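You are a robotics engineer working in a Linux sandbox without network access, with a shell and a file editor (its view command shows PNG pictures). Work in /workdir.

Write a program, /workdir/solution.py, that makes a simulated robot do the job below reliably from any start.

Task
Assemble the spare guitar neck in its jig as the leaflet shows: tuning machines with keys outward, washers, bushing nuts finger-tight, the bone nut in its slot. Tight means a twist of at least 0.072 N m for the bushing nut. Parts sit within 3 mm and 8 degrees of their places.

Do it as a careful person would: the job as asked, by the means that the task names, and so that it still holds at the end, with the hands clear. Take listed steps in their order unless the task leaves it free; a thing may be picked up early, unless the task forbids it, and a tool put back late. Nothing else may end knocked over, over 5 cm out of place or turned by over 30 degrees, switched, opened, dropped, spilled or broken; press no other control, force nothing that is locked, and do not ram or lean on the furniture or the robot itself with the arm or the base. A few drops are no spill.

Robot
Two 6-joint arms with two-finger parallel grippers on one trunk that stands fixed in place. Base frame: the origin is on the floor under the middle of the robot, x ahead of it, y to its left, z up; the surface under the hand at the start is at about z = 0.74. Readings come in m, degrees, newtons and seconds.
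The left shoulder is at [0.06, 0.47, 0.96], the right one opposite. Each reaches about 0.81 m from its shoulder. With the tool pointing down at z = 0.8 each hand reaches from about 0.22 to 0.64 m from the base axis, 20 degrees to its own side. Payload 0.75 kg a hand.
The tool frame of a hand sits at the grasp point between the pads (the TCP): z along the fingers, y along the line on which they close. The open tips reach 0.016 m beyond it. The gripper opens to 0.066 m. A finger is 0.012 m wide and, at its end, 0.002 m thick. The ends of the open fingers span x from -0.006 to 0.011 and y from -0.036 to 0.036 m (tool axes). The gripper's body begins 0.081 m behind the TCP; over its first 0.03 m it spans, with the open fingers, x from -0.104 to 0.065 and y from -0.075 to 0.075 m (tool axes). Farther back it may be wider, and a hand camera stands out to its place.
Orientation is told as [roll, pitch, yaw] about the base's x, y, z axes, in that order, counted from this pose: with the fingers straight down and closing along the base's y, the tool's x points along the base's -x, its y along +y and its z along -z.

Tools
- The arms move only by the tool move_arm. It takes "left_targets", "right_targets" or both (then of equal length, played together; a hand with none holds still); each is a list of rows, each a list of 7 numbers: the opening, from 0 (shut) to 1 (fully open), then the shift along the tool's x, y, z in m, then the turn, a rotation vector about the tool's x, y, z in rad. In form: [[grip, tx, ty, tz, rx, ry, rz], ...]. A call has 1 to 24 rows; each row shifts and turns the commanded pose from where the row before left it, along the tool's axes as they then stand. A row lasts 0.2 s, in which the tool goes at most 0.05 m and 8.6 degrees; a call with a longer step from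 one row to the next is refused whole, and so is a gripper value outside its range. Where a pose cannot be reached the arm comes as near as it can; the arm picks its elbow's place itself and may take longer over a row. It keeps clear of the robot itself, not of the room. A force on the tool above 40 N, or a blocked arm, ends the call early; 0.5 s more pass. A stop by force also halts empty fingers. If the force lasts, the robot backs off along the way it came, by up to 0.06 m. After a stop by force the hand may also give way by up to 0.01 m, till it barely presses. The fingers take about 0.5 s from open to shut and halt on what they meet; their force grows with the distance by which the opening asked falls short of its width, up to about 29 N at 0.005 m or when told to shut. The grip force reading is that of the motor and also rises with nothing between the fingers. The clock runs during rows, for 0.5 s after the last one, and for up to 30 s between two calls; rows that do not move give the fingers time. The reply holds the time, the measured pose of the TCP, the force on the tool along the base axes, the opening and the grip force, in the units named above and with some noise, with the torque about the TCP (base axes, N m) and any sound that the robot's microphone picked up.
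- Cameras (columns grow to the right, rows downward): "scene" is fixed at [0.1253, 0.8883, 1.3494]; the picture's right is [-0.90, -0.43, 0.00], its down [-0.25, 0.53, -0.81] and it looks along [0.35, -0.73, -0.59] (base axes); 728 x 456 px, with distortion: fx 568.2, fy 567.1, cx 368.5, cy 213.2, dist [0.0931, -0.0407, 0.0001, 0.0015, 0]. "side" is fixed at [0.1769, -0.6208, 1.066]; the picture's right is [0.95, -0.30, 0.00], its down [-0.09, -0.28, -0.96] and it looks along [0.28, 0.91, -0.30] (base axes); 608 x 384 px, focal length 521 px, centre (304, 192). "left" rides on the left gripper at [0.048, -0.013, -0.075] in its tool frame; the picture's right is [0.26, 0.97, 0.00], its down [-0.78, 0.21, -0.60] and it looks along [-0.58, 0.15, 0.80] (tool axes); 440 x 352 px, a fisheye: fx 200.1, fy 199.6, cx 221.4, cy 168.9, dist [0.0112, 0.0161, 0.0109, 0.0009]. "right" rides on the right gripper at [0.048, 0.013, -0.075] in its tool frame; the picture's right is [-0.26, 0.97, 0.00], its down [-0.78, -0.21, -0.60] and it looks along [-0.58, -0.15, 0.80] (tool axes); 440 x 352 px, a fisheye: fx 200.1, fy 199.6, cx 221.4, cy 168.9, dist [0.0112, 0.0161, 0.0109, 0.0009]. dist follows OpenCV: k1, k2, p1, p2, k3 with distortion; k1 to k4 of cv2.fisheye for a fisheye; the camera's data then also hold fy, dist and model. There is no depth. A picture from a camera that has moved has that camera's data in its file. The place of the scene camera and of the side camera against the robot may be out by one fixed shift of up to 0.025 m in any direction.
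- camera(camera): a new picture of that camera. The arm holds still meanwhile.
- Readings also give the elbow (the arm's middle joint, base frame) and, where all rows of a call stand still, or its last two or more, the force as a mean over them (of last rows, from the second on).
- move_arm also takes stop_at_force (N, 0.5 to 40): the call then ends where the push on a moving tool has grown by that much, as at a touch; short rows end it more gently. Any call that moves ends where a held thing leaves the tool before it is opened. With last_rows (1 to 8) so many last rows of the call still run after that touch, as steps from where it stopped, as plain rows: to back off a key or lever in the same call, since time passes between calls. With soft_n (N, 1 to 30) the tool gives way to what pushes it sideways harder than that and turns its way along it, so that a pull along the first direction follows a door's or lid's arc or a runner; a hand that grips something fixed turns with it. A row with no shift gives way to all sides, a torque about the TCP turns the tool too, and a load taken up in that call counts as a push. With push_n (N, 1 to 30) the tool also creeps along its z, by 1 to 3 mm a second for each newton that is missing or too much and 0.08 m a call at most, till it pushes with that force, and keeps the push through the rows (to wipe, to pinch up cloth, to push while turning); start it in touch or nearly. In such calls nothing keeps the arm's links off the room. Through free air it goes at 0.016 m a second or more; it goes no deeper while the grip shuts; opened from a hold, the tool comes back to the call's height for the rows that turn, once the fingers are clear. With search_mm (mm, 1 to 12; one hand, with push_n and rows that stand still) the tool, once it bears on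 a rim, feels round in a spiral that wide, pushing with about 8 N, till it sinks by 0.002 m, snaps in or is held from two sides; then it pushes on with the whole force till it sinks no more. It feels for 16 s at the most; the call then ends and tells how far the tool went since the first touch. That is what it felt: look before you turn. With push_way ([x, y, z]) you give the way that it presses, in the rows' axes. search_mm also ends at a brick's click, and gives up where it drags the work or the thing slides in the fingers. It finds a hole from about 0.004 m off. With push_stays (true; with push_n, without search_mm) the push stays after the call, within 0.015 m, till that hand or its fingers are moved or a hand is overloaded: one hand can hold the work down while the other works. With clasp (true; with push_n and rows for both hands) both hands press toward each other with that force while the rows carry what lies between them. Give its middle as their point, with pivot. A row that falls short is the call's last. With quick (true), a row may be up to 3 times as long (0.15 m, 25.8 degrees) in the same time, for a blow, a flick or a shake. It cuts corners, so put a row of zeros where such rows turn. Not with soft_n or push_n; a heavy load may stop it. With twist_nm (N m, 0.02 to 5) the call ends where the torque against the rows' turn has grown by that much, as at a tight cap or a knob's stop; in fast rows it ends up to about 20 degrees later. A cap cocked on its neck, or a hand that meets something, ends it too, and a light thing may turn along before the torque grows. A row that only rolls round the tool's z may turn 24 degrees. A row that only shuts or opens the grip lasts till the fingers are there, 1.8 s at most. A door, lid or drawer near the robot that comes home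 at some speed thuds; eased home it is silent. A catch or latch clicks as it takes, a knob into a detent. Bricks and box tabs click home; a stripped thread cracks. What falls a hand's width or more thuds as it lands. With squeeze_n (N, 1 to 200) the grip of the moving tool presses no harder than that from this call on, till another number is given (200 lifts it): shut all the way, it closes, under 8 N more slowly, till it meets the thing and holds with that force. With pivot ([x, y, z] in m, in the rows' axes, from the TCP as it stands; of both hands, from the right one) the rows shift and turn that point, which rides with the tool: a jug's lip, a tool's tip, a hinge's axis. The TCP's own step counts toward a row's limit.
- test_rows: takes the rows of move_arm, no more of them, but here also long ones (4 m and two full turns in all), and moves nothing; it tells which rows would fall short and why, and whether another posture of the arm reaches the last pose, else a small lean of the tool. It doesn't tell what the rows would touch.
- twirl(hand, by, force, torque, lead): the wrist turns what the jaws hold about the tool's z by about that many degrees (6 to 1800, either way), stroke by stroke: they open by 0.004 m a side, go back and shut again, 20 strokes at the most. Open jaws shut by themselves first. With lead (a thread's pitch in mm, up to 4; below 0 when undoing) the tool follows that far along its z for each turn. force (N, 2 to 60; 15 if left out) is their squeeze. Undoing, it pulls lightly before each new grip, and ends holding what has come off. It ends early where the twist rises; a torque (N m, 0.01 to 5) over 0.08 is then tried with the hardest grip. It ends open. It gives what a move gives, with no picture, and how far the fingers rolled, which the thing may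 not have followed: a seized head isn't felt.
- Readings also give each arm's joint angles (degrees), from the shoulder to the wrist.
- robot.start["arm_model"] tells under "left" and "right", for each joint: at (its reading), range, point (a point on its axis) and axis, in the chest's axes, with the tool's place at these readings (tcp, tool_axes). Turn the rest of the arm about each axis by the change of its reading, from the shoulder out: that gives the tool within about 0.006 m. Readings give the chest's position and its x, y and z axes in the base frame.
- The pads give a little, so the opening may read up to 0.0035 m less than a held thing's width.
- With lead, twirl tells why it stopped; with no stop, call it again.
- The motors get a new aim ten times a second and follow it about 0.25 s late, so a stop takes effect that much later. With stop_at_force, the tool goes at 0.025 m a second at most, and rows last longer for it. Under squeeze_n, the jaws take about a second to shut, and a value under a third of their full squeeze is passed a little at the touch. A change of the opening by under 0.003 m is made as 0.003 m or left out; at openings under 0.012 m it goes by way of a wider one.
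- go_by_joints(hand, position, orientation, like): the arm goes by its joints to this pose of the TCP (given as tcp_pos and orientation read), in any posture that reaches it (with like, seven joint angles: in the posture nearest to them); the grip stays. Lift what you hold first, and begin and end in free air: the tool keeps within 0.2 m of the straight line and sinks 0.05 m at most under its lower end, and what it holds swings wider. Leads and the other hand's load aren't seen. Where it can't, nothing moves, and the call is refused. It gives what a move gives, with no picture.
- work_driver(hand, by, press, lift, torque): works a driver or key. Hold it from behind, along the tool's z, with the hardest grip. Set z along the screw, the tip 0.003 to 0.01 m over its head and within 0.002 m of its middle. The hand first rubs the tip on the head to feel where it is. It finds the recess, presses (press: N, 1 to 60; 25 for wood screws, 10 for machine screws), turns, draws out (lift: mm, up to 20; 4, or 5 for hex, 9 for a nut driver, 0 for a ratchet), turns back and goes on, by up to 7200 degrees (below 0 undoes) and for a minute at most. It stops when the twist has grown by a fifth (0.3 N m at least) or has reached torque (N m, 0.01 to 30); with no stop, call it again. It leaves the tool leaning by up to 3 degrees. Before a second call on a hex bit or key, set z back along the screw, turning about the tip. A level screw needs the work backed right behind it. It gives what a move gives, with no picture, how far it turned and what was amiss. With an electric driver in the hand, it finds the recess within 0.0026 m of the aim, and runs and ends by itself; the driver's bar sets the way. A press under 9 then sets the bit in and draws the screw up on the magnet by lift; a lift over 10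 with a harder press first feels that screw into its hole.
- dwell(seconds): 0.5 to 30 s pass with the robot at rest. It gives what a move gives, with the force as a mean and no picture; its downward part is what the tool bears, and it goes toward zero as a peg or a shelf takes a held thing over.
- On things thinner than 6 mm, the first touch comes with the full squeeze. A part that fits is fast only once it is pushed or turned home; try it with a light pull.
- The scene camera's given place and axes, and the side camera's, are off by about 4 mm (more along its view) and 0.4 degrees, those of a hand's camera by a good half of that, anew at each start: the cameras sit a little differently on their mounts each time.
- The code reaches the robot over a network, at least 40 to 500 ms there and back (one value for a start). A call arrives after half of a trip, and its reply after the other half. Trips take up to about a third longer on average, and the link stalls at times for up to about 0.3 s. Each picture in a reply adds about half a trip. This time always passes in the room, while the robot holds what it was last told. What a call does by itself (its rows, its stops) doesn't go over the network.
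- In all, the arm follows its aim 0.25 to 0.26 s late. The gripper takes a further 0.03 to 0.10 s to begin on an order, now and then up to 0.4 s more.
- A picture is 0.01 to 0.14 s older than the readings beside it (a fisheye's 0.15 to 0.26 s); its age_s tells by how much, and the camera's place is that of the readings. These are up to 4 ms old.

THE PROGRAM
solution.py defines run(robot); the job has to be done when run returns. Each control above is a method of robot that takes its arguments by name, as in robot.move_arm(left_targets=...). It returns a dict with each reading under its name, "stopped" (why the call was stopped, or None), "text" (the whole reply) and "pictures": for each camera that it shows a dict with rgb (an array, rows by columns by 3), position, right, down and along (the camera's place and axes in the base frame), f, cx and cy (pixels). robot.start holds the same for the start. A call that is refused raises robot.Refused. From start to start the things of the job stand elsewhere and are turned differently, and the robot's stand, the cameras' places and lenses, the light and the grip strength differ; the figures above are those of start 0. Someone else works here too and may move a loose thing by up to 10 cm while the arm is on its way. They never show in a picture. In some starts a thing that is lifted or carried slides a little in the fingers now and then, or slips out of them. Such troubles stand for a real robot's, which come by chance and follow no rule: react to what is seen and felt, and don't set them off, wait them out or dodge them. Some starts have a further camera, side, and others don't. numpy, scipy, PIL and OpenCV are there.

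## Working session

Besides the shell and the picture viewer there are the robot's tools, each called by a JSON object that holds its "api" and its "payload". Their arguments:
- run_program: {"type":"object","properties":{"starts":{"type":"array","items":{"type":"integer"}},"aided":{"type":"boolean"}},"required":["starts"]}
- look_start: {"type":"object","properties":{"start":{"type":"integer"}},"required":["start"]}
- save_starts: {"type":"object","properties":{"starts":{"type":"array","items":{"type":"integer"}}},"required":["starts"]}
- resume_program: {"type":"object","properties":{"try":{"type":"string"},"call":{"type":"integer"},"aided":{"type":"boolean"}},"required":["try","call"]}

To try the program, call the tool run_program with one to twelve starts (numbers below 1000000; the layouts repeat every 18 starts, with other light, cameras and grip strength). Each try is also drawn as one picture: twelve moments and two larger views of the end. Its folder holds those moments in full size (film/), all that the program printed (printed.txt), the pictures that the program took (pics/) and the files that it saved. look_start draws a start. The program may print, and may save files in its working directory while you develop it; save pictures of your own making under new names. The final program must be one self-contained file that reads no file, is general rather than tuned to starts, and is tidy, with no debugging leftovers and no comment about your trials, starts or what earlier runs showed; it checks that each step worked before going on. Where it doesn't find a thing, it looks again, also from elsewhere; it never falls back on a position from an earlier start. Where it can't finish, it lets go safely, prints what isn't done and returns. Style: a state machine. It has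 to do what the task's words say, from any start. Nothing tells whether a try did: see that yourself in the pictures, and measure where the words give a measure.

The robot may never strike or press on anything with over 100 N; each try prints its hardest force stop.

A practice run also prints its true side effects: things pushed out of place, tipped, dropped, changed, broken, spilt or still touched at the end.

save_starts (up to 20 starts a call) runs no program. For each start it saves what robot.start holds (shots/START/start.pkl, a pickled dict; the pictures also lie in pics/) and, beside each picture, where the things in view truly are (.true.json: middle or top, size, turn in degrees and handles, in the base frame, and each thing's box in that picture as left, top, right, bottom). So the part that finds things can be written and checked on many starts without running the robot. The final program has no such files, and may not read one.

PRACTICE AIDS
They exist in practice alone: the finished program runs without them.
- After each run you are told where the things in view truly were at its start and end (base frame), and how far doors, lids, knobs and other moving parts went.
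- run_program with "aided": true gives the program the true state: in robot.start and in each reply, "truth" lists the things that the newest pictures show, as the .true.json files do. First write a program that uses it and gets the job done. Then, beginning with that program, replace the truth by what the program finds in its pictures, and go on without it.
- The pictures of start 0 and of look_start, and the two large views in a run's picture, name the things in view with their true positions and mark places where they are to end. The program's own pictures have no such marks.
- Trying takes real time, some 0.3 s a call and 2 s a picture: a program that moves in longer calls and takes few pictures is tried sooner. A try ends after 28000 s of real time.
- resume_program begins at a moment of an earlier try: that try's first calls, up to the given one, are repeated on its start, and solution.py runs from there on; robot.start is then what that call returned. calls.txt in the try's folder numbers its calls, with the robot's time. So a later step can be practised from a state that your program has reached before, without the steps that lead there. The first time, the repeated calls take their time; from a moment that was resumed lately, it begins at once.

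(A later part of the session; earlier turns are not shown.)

```bash
cd /workdir && cat dev/slips.py; dev/py dev/slips.py '05[2-7]_*' | cut -c1-170; grep -h "have lost" runs/05[2-7]*/debug.txt | cut -c1-90 | sed 's/^[0-9]* //' | sort | uniq -c
```

```text
from logs import *
import sys,glob,os
for r in sys.argv[1:]:
  for d in sorted(glob.glob('/workdir/runs/'+r)):
    if not os.path.exists(d+'/log.pkl'): continue
    log=load(os.path.basename(d)); dbg=[l.split(None,1) for l in open(d+'/debug.txt')]
    for i,e in enumerate(log):
        s=e.get('reply',{}).get('stopped')
        if s:
            f=[t.strip() for n,t in dbg if int(n)<e['n'] and t.startswith('fetch')]
            pk=[n for n,t in dbg if int(n)<e['n'] and t.startswith('picked')]
            k=[a for a in e['args'] if a.endswith('targets')]
            prev=[x for x in log[:i] if 'pose' in x and x['kind']!='camera'][-1]; nxt=[x for x in log[i:] if 'pose' in x and x['kind']!='camera'][0]
            print(os.path.basename(d),e['n'],'t=%.0f'%e['clock'],s[:60],'| rows',len(e['args'][k[0]]) if k else None,'| picked',pk[-1:],f[-1][:70] if f else '','| from',carry(prev['pose'],TIP).round(),'to',carry(nxt['pose'],TIP).round(),[l for l in (e.get('text') or '').split('\n') if 'sound' in l])
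052_start11 167 t=368 stopped in row 5 (left hand): the held thing left the tool;  | rows 24 | picked ['164'] fetch tuning machine [-168.6  475.1    0. ] 0 (23.0, -40.0) 
052_start4 481 t=864 stopped in row 6 (left hand): the held thing left the tool;  | rows 14 | picked ['430'] fetch tuning machine [-22.8 -38.9  19.1] 8 (-23.0, -40.0) rig
052_start4 812 t=1480 stopped in row 6 (left hand): the held thing left the tool;  | rows 13 | picked ['809'] fetch washer [-132.   140.2    7.7] 0 (-23.0, 40.0) left 0 N
052_start4 840 t=1522 stopped in row 9 (left hand): the held thing left the tool;  | rows 18 | picked ['837'] fetch washer [-100.9  116.     7.7] 0 (-23.0, 40.0) left 0 N
052_start4 929 t=1656 stopped in row 5 (right hand): the held thing left the tool; | rows 5 | picked ['928'] fetch washer [-142.    35.9    7.7] 0 (-23.0, -40.0) right 0 
052_start5 133 t=220 stopped in row 5 (right hand): the held thing left the tool; | rows 19 | picked ['130'] fetch tuning machine [-189.4  253.6    0. ] 0 (23.0, 40.0) ri
052_start8 795 t=1275 stopped in row 3 (right hand): the held thing left the tool; | rows 3 | picked ['765'] fetch washer [-133.    34.7    7.7] 0 (23.0, -40.0) right 0 N
052_start8 998 t=1540 stopped in row 4 (left hand): the held thing left the tool;  | rows 18 | picked ['978'] fetch bushing nut [ 69.5 371.7  -0. ] 0 (-23.0, 40.0) left 2
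052_start8 1080 t=1620 stopped in row 7 (left hand): the held thing left the tool;  | rows 15 | picked ['1024'] fetch bushing nut [ 71.9 243.    0. ] 0 (-23.0, 0.0) left 
053_start11 167 t=375 stopped in row 5 (left hand): the held thing left the tool;  | rows 24 | picked ['164'] fetch tuning machine [-168.6  475.1    0. ] 0 (23.0, -40.0) 
054_start11 168 t=376 stopped in row 6 (left hand): the held thing left the tool;  | rows 24 | picked ['164'] fetch tuning machine [-168.6  475.1    0. ] 0 (23.0, -40.0) 
055_start11 175 t=384 stopped in row 5 (left hand): the held thing left the tool;  | rows 5 | picked ['164'] fetch tuning machine [-168.6  475.1    0. ] 0 (23.0, -40.0) l
056_start0 554 t=1320 stopped in row 3 (right hand): the held thing left the tool; | rows 5 | picked ['553'] fetch aside bone nut [ -8.6 -95.7   2.5] 90 right -36 [ -54. 
056_start10 306 t=739 stopped in row 3 (right hand): the held thing left the tool; | rows 5 | picked ['305']  | from [-137.  -38.    8.] to [-137.  -39.   22.] []
056_start7 715 t=1132 stopped in row 3 (right hand): the held thing left the tool; | rows 5 | picked ['714'] fetch washer [-100.7  -36.     7.7] 0 (-23.0, -40.0) right 0 
057_start18 324 t=514 stopped in row 17 (left hand): the held thing left the tool; | rows 24 | picked ['321'] fetch tuning machine [-128.6  421.2   -0. ] 0 (-23.0, 40.0) 
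057_start18 676 t=1100 stopped in row 19 (left hand): the held thing left the tool; | rows 19 | picked ['673'] fetch washer [-134.8  141.7    7.7] 0 (-23.0, 40.0) left 0 
057_start18 1006 t=1682 stopped in row 6 (left hand): the torque grew by the amount  | rows 10 | picked ['904'] fetch bushing nut [-152.8  465.3    0. ] 0 (23.0, 40.0) le
057_start18 1132 t=1992 stopped in row 4 (right hand): the torque grew by the amount | rows 10 | picked ['1030'] fetch bushing nut [-166.9 -154.5   -0. ] 0 (23.0, 0.0) ri
057_start18 1535 t=2958 stopped in row 8 (right hand): the torque grew by the amount | rows 10 | picked ['1432'] fetch bushing nut [ 87.1 280.7  -0. ] 0 (-23.0, 0.0) left
057_start18 1690 t=3300 stopped in row 10 (right hand): the torque grew by the amoun | rows 11 | picked ['1569'] fetch bushing nut [-163.3   59.3    7.7] 0 (-23.0, -40.0)
057_start18 1695 t=3308 stopped in row 4 (right hand): the torque grew by the amount | rows 10 | picked ['1569'] fetch bushing nut [-163.3   59.3    7.7] 0 (-23.0, -40.0)
057_start19 1224 t=2562 stopped in row 4 (right hand): the torque grew by the amount | rows 10 | picked ['1101'] fetch bushing nut [-59.1 308.1  -0. ] 0 (-23.0, 0.0) left
057_start19 1350 t=2916 stopped in row 7 (right hand): the torque grew by the amount | rows 10 | picked ['1247'] fetch bushing nut [-92. 191.   0.] 0 (-23.0, -40.0) left 
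057_start22 1028 t=1952 stopped in row 8 (right hand): the torque grew by the amount | rows 10 | picked ['925'] fetch bushing nut [-169.   195.5   -0. ] 0 (-23.0, 0.0) le
057_start22 1180 t=2329 stopped in row 4 (right hand): the torque grew by the amount | rows 11 | picked ['1061'] fetch bushing nut [-164.2 -101.9    7.7] 0 (-23.0, -40.0)
057_start22 1438 t=2879 stopped in row 4 (right hand): the torque grew by the amount | rows 11 | picked ['1382'] fetch bushing nut [-70.4  55.   -0. ] 0 (23.0, 0.0) right
057_start25 1370 t=2548 stopped in row 11 (right hand): the torque grew by the amoun | rows 11 | picked ['1262'] fetch bushing nut [-143.5  -29.9    7.7] 0 (-23.0, -40.0)
057_start25 1613 t=2995 stopped in row 1 (left hand): the force on the tool passed i | rows 11 | picked ['1532'] fetch bushing nut [-150.2  211.7    0. ] 0 (23.0, 40.0) l
057_start25 1652 t=3096 stopped in row 3 (left hand): the torque grew by the amount  | rows 11 | picked ['1532'] fetch bushing nut [-150.2  211.7    0. ] 0 (23.0, 40.0) l
057_start26 720 t=1177 stopped (right hand): the held thing left the tool; the comm | rows None | picked ['715'] fetch washer [-114.4   68.    16. ] 0 (-23.0, -40.0) righ
057_start26 992 t=1905 stopped in row 10 (right hand): the torque grew by the amoun | rows 11 | picked ['890'] fetch bushing nut [-67.8  70.4  -0. ] 0 (23.0, 0.0) right 4
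057_start26 998 t=1914 stopped in row 5 (right hand): the torque grew by the amount | rows 12 | picked ['890'] fetch bushing nut [-67.8  70.4  -0. ] 0 (23.0, 0.0) right 4
057_start26 1022 t=1945 stopped in row 9 (right hand): the torque grew by the amount | rows 11 | picked ['890'] fetch bushing nut [-67.8  70.4  -0. ] 0 (23.0, 0.0) right 
057_start26 1037 t=1967 stopped in row 7 (right hand): the torque grew by the amount | rows 11 | picked ['890'] fetch bushing nut [-67.8  70.4  -0. ] 0 (23.0, 0.0) right 
057_start26 1044 t=1979 stopped in row 10 (right hand): the torque grew by the amoun | rows 12 | picked ['890'] fetch bushing nut [-67.8  70.4  -0. ] 0 (23.0, 0.0) right 
057_start26 1050 t=1989 stopped in row 9 (right hand): the torque grew by the amount | rows 11 | picked ['890'] fetch bushing nut [-67.8  70.4  -0. ] 0 (23.0, 0.0) right 
057_start26 1056 t=2001 stopped in row 10 (right hand): the torque grew by the amoun | rows 12 | picked ['890'] fetch bushing nut [-67.8  70.4  -0. ] 0 (23.0, 0.0) right 
057_start26 1064 t=2013 stopped in row 9 (right hand): the torque grew by the amount | rows 12 | picked ['890'] fetch bushing nut [-67.8  70.4  -0. ] 0 (23.0, 0.0) right 
057_start26 1070 t=2024 stopped in row 9 (right hand): the torque grew by the amount | rows 11 | picked ['890'] fetch bushing nut [-67.8  70.4  -0. ] 0 (23.0, 0.0) right 
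057_start26 1075 t=2034 stopped in row 10 (right hand): the torque grew by the amoun | rows 12 | picked ['890'] fetch bushing nut [-67.8  70.4  -0. ] 0 (23.0, 0.0) right 
057_start26 1080 t=2042 stopped in row 4 (right hand): the torque grew by the amount | rows 11 | picked ['890'] fetch bushing nut [-67.8  70.4  -0. ] 0 (23.0, 0.0) right 
057_start26 1091 t=2056 stopped in row 4 (right hand): the torque grew by the amount | rows 11 | picked ['890'] fetch bushing nut [-67.8  70.4  -0. ] 0 (23.0, 0.0) right 
057_start26 1102 t=2070 stopped in row 4 (right hand): the torque grew by the amount | rows 11 | picked ['890'] fetch bushing nut [-67.8  70.4  -0. ] 0 (23.0, 0.0) right 
057_start26 1115 t=2085 stopped in row 4 (right hand): the torque grew by the amount | rows 11 | picked ['890'] fetch bushing nut [-67.8  70.4  -0. ] 0 (23.0, 0.0) right 
057_start26 1126 t=2099 stopped in row 4 (right hand): the torque grew by the amount | rows 11 | picked ['890'] fetch bushing nut [-67.8  70.4  -0. ] 0 (23.0, 0.0) right 
057_start26 1137 t=2112 stopped in row 4 (right hand): the torque grew by the amount | rows 11 | picked ['890'] fetch bushing nut [-67.8  70.4  -0. ] 0 (23.0, 0.0) right 
057_start26 1152 t=2132 stopped in row 4 (right hand): the torque grew by the amount | rows 11 | picked ['890'] fetch bushing nut [-67.8  70.4  -0. ] 0 (23.0, 0.0) right 
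057_start26 1170 t=2154 stopped in row 4 (right hand): the torque grew by the amount | rows 12 | picked ['890'] fetch bushing nut [-67.8  70.4  -0. ] 0 (23.0, 0.0) right 
057_start26 1181 t=2168 stopped in row 4 (right hand): the torque grew by the amount | rows 11 | picked ['890'] fetch bushing nut [-67.8  70.4  -0. ] 0 (23.0, 0.0) right 
057_start26 1192 t=2182 stopped in row 4 (right hand): the torque grew by the amount | rows 11 | picked ['890'] fetch bushing nut [-67.8  70.4  -0. ] 0 (23.0, 0.0) right 
057_start26 1208 t=2203 stopped in row 4 (right hand): the torque grew by the amount | rows 11 | picked ['890'] fetch bushing nut [-67.8  70.4  -0. ] 0 (23.0, 0.0) right 
057_start26 1260 t=2272 stopped in row 18 (left hand): the held thing left the tool; | rows 18 | picked ['1241'] fetch bushing nut [ 71.8 243.2  -0. ] 0 (-23.0, 40.0) lef
057_start26 1360 t=2587 stopped in row 9 (right hand): the torque grew by the amount | rows 12 | picked ['1241'] fetch bushing nut [ 71.8 243.2  -0. ] 0 (-23.0, 40.0) lef
057_start26 1366 t=2596 stopped in row 4 (right hand): the torque grew by the amount | rows 12 | picked ['1241'] fetch bushing nut [ 71.8 243.2  -0. ] 0 (-23.0, 40.0) lef
057_start26 1493 t=2938 stopped in row 11 (right hand): the torque grew by the amoun | rows 11 | picked ['1392'] fetch bushing nut [-72.5 218.7   0. ] 0 (-23.0, 0.0) righ
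057_start26 1498 t=2945 stopped in row 4 (right hand): the torque grew by the amount | rows 11 | picked ['1392'] fetch bushing nut [-72.5 218.7   0. ] 0 (-23.0, 0.0) righ
057_start26 1629 t=3299 stopped in row 5 (right hand): the torque grew by the amount | rows 12 | picked ['1528'] fetch bushing nut [-64.8 140.3   0. ] 0 (-23.0, -40.0) ri
057_start27 1295 t=2974 stopped in row 9 (right hand): the torque grew by the amount | rows 11 | picked ['1188'] fetch bushing nut [-191.8  230.9   -0. ] 0 (-23.0, 0.0) l
057_start27 1497 t=3525 stopped in row 10 (right hand): the torque grew by the amoun | rows 11 | picked ['1386'] fetch bushing nut [-174.3  212.6    0. ] 0 (-23.0, -40.0)
057_start29 783 t=1519 stopped in row 21 (left hand): the held thing left the tool; | rows 21 | picked ['764'] fetch bushing nut [-48.5 186.   -0. ] 0 (23.0, 0.0) left 36
057_start29 833 t=1664 stopped in row 2 (right hand): the torque grew by the amount | rows 10 | picked ['764'] fetch bushing nut [-48.5 186.   -0. ] 0 (23.0, 0.0) left 36
057_start29 890 t=1824 stopped in row 9 (right hand): the torque grew by the amount | rows 10 | picked ['764'] fetch bushing nut [-48.5 186.   -0. ] 0 (23.0, 0.0) left 36
057_start29 895 t=1833 stopped in row 3 (right hand): the torque grew by the amount | rows 10 | picked ['764'] fetch bushing nut [-48.5 186.   -0. ] 0 (23.0, 0.0) left 36
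057_start29 1225 t=2661 stopped in row 8 (right hand): the torque grew by the amount | rows 10 | picked ['1118'] fetch bushing nut [-150.2  214.6    0. ] 0 (-23.0, 0.0) l
057_start29 1230 t=2669 stopped in row 3 (right hand): the torque grew by the amount | rows 10 | picked ['1118'] fetch bushing nut [-150.2  214.6    0. ] 0 (-23.0, 0.0) l
057_start29 1350 t=2908 stopped in row 3 (right hand): the force on the tool passed  | rows 11 | picked ['1307'] fetch bushing nut [-174.7  214.1   -0. ] 0 (-23.0, -40.0)
057_start29 1429 t=3176 stopped in row 8 (right hand): the torque grew by the amount | rows 11 | picked ['1307'] fetch bushing nut [-174.7  214.1   -0. ] 0 (-23.0, -40.0)
057_start29 1435 t=3185 stopped in row 4 (right hand): the torque grew by the amount | rows 11 | picked ['1307'] fetch bushing nut [-174.7  214.1   -0. ] 0 (-23.0, -40.0)
057_start30 825 t=1626 stopped in row 10 (left hand): the torque grew by the amount | rows 10 | picked ['713'] fetch bushing nut [ 70.8 388.7  -0. ] 0 (23.0, 40.0) left 2
057_start30 966 t=2012 stopped in row 8 (right hand): the torque grew by the amount | rows 10 | picked ['863'] fetch bushing nut [-65.3 186.5   0. ] 0 (23.0, 0.0) left 32
057_start30 973 t=2023 stopped in row 3 (right hand): the torque grew by the amount | rows 10 | picked ['863'] fetch bushing nut [-65.3 186.5   0. ] 0 (23.0, 0.0) left 32
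057_start30 984 t=2038 stopped in row 4 (right hand): the torque grew by the amount | rows 10 | picked ['863'] fetch bushing nut [-65.3 186.5   0. ] 0 (23.0, 0.0) left 32
057_start30 994 t=2053 stopped in row 4 (right hand): the torque grew by the amount | rows 10 | picked ['863'] fetch bushing nut [-65.3 186.5   0. ] 0 (23.0, 0.0) left 32
057_start30 1004 t=2067 stopped in row 4 (right hand): the torque grew by the amount | rows 10 | picked ['863'] fetch bushing nut [-65.3 186.5   0. ] 0 (23.0, 0.0) left 3
057_start30 1013 t=2082 stopped in row 4 (right hand): the torque grew by the amount | rows 10 | picked ['863'] fetch bushing nut [-65.3 186.5   0. ] 0 (23.0, 0.0) left 3
057_start30 1022 t=2095 stopped in row 4 (right hand): the torque grew by the amount | rows 10 | picked ['863'] fetch bushing nut [-65.3 186.5   0. ] 0 (23.0, 0.0) left 3
057_start30 1095 t=2203 stopped in row 5 (right hand): the torque grew by the amount | rows 10 | picked ['863'] fetch bushing nut [-65.3 186.5   0. ] 0 (23.0, 0.0) left 3
057_start30 1103 t=2216 stopped in row 5 (right hand): the torque grew by the amount | rows 10 | picked ['863'] fetch bushing nut [-65.3 186.5   0. ] 0 (23.0, 0.0) left 3
057_start30 1111 t=2230 stopped in row 5 (right hand): the torque grew by the amount | rows 10 | picked ['863'] fetch bushing nut [-65.3 186.5   0. ] 0 (23.0, 0.0) left 3
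057_start30 1119 t=2243 stopped in row 7 (right hand): the torque grew by the amount | rows 10 | picked ['863'] fetch bushing nut [-65.3 186.5   0. ] 0 (23.0, 0.0) left 3
057_start30 1126 t=2255 stopped in row 5 (right hand): the torque grew by the amount | rows 10 | picked ['863'] fetch bushing nut [-65.3 186.5   0. ] 0 (23.0, 0.0) left 3
057_start30 1134 t=2269 stopped in row 5 (right hand): the torque grew by the amount | rows 10 | picked ['863'] fetch bushing nut [-65.3 186.5   0. ] 0 (23.0, 0.0) left 3
057_start30 1144 t=2284 stopped in row 8 (right hand): the torque grew by the amount | rows 11 | picked ['863'] fetch bushing nut [-65.3 186.5   0. ] 0 (23.0, 0.0) left 3
057_start30 1151 t=2297 stopped in row 6 (right hand): the torque grew by the amount | rows 10 | picked ['863'] fetch bushing nut [-65.3 186.5   0. ] 0 (23.0, 0.0) left 3
057_start30 1158 t=2309 stopped in row 7 (right hand): the torque grew by the amount | rows 10 | picked ['863'] fetch bushing nut [-65.3 186.5   0. ] 0 (23.0, 0.0) left 3
057_start30 1165 t=2321 stopped in row 7 (right hand): the torque grew by the amount | rows 10 | picked ['863'] fetch bushing nut [-65.3 186.5   0. ] 0 (23.0, 0.0) left 3
057_start30 1172 t=2334 stopped in row 7 (right hand): the torque grew by the amount | rows 10 | picked ['863'] fetch bushing nut [-65.3 186.5   0. ] 0 (23.0, 0.0) left 3
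057_start30 1178 t=2346 stopped in row 8 (right hand): the torque grew by the amount | rows 10 | picked ['863'] fetch bushing nut [-65.3 186.5   0. ] 0 (23.0, 0.0) left 3
057_start30 1186 t=2359 stopped in row 8 (right hand): the torque grew by the amount | rows 10 | picked ['863'] fetch bushing nut [-65.3 186.5   0. ] 0 (23.0, 0.0) left 3
057_start30 1192 t=2371 stopped in row 9 (right hand): the torque grew by the amount | rows 10 | picked ['863'] fetch bushing nut [-65.3 186.5   0. ] 0 (23.0, 0.0) left 3
057_start30 1196 t=2381 stopped in row 8 (right hand): the torque grew by the amount | rows 10 | picked ['863'] fetch bushing nut [-65.3 186.5   0. ] 0 (23.0, 0.0) left 3
057_start30 1202 t=2393 stopped in row 8 (right hand): the torque grew by the amount | rows 10 | picked ['863'] fetch bushing nut [-65.3 186.5   0. ] 0 (23.0, 0.0) left 3
057_start30 1208 t=2405 stopped in row 8 (right hand): the torque grew by the amount | rows 10 | picked ['863'] fetch bushing nut [-65.3 186.5   0. ] 0 (23.0, 0.0) left 3
057_start30 1213 t=2416 stopped in row 8 (right hand): the torque grew by the amount | rows 10 | picked ['863'] fetch bushing nut [-65.3 186.5   0. ] 0 (23.0, 0.0) left 3
057_start30 1220 t=2428 stopped in row 9 (right hand): the torque grew by the amount | rows 10 | picked ['863'] fetch bushing nut [-65.3 186.5   0. ] 0 (23.0, 0.0) left 3
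057_start30 1225 t=2439 stopped in row 9 (right hand): the torque grew by the amount | rows 10 | picked ['863'] fetch bushing nut [-65.3 186.5   0. ] 0 (23.0, 0.0) left 3
057_start30 1230 t=2451 stopped in row 10 (right hand): the torque grew by the amoun | rows 10 | picked ['863'] fetch bushing nut [-65.3 186.5   0. ] 0 (23.0, 0.0) left 3
057_start30 1233 t=2458 stopped in row 9 (right hand): the torque grew by the amount | rows 10 | picked ['863'] fetch bushing nut [-65.3 186.5   0. ] 0 (23.0, 0.0) left 3
057_start30 1238 t=2469 stopped in row 9 (right hand): the torque grew by the amount | rows 10 | picked ['863'] fetch bushing nut [-65.3 186.5   0. ] 0 (23.0, 0.0) left 3
057_start30 1243 t=2480 stopped in row 9 (right hand): the torque grew by the amount | rows 10 | picked ['863'] fetch bushing nut [-65.3 186.5   0. ] 0 (23.0, 0.0) left 3
057_start30 1262 t=2510 stopped in row 3 (right hand): the torque grew by the amount | rows 10 | picked ['863'] fetch bushing nut [-65.3 186.5   0. ] 0 (23.0, 0.0) left 3
057_start30 1273 t=2528 stopped in row 9 (right hand): the torque grew by the amount | rows 10 | picked ['863'] fetch bushing nut [-65.3 186.5   0. ] 0 (23.0, 0.0) left 3
057_start30 1277 t=2538 stopped in row 9 (right hand): the torque grew by the amount | rows 10 | picked ['863'] fetch bushing nut [-65.3 186.5   0. ] 0 (23.0, 0.0) left 3
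057_start30 1281 t=2546 stopped in row 3 (right hand): the torque grew by the amount | rows 10 | picked ['863'] fetch bushing nut [-65.3 186.5   0. ] 0 (23.0, 0.0) left 3
057_start30 1292 t=2561 stopped in row 4 (right hand): the torque grew by the amount | rows 10 | picked ['863'] fetch bushing nut [-65.3 186.5   0. ] 0 (23.0, 0.0) left 3
057_start30 1307 t=2586 stopped in row 4 (right hand): the torque grew by the amount | rows 10 | picked ['863'] fetch bushing nut [-65.3 186.5   0. ] 0 (23.0, 0.0) left 3
057_start30 1318 t=2602 stopped in row 3 (right hand): the torque grew by the amount | rows 10 | picked ['863'] fetch bushing nut [-65.3 186.5   0. ] 0 (23.0, 0.0) left 3
057_start30 1329 t=2618 stopped in row 4 (right hand): the torque grew by the amount | rows 11 | picked ['863'] fetch bushing nut [-65.3 186.5   0. ] 0 (23.0, 0.0) left 3
057_start30 1344 t=2641 stopped in row 4 (right hand): the torque grew by the amount | rows 10 | picked ['863'] fetch bushing nut [-65.3 186.5   0. ] 0 (23.0, 0.0) left 3
057_start30 1361 t=2665 stopped in row 4 (right hand): the torque grew by the amount | rows 11 | picked ['863'] fetch bushing nut [-65.3 186.5   0. ] 0 (23.0, 0.0) left 3
057_start30 1376 t=2687 stopped in row 4 (right hand): the torque grew by the amount | rows 11 | picked ['863'] fetch bushing nut [-65.3 186.5   0. ] 0 (23.0, 0.0) left 3
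057_start30 1387 t=2703 stopped in row 2 (right hand): the torque grew by the amount | rows 11 | picked ['863'] fetch bushing nut [-65.3 186.5   0. ] 0 (23.0, 0.0) left 3
057_start30 1398 t=2719 stopped in row 4 (right hand): the torque grew by the amount | rows 11 | picked ['863'] fetch bushing nut [-65.3 186.5   0. ] 0 (23.0, 0.0) left 3
057_start30 1411 t=2736 stopped in row 3 (right hand): the torque grew by the amount | rows 10 | picked ['863'] fetch bushing nut [-65.3 186.5   0. ] 0 (23.0, 0.0) left 3
057_start30 1422 t=2752 stopped in row 4 (right hand): the torque grew by the amount | rows 11 | picked ['863'] fetch bushing nut [-65.3 186.5   0. ] 0 (23.0, 0.0) left 3
057_start30 1433 t=2768 stopped in row 3 (right hand): the torque grew by the amount | rows 11 | picked ['863'] fetch bushing nut [-65.3 186.5   0. ] 0 (23.0, 0.0) left 3
057_start30 1444 t=2783 stopped in row 2 (right hand): the torque grew by the amount | rows 11 | picked ['863'] fetch bushing nut [-65.3 186.5   0. ] 0 (23.0, 0.0) left 3
057_start30 1455 t=2800 stopped in row 2 (right hand): the torque grew by the amount | rows 11 | picked ['863'] fetch bushing nut [-65.3 186.5   0. ] 0 (23.0, 0.0) left 3
057_start30 1466 t=2816 stopped in row 4 (right hand): the torque grew by the amount | rows 11 | picked ['863'] fetch bushing nut [-65.3 186.5   0. ] 0 (23.0, 0.0) left 3
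057_start30 1614 t=3198 stopped in row 4 (right hand): the torque grew by the amount | rows 10 | picked ['1498'] fetch bushing nut [-65.5  91.3   0. ] 0 (23.0, -40.0) rig
057_start31 938 t=1965 stopped in row 7 (right hand): the torque grew by the amount | rows 12 | picked ['805'] fetch bushing nut [-191.5   11.5   -0. ] 0 (23.0, 0.0) righ
057_start31 1076 t=2360 stopped in row 11 (right hand): the torque grew by the amoun | rows 11 | picked ['962'] fetch bushing nut [-142.  -164.2    0. ] 0 (23.0, -40.0) r
057_start31 1081 t=2368 stopped in row 5 (right hand): the torque grew by the amount | rows 12 | picked ['962'] fetch bushing nut [-142.  -164.2    0. ] 0 (23.0, -40.0) r
057_start31 1228 t=2780 stopped in row 9 (right hand): the torque grew by the amount | rows 11 | picked ['1105'] fetch bushing nut [-101.8  262.9    0. ] 0 (-23.0, 40.0) 
057_start31 1236 t=2793 stopped in row 4 (right hand): the torque grew by the amount | rows 11 | picked ['1105'] fetch bushing nut [-101.8  262.9    0. ] 0 (-23.0, 40.0) 
057_start31 1423 t=3285 stopped in row 5 (right hand): the torque grew by the amount | rows 12 | picked ['1318'] fetch bushing nut [-150.5  235.5    0. ] 0 (-23.0, 0.0) r
057_start32 870 t=1390 stopped in row 2 (left hand): the force on the tool passed i | rows 24 | picked ['789'] fetch bushing nut [178.8 230.3  -0. ] 0 (23.0, 0.0) left 36
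057_start32 1152 t=2078 stopped in row 2 (right hand): the torque grew by the amount | rows 10 | picked ['1047'] fetch bushing nut [-140.7 -139.5   -0. ] 0 (-23.0, 0.0) r
057_start32 1203 t=2152 stopped in row 1 (right hand): the force on the tool passed  | rows 10 | picked ['1177'] fetch bushing nut [-171.3 -177.    -0. ] 0 (-23.0, -40.0)
057_start32 1294 t=2416 stopped in row 4 (right hand): the torque grew by the amount | rows 10 | picked ['1177'] fetch bushing nut [-171.3 -177.    -0. ] 0 (-23.0, -40.0)
057_start32 1515 t=2857 stopped in row 10 (right hand): the torque grew by the amoun | rows 10 | picked ['1406'] fetch bushing nut [-113.1  357.2    0. ] 0 (23.0, 0.0) le
057_start32 1518 t=2864 stopped in row 10 (right hand): the torque grew by the amoun | rows 10 | picked ['1406'] fetch bushing nut [-113.1  357.2    0. ] 0 (23.0, 0.0) le
057_start32 1523 t=2876 stopped in row 4 (right hand): the torque grew by the amount | rows 10 | picked ['1406'] fetch bushing nut [-113.1  357.2    0. ] 0 (23.0, 0.0) le
      5 TROUBLE machines Trouble('the fingers have lost a tuning machine')
      1 TROUBLE neck Trouble('the fingers have lost the neck')
      1 TROUBLE washers Trouble('the fingers have lost a washer')
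```

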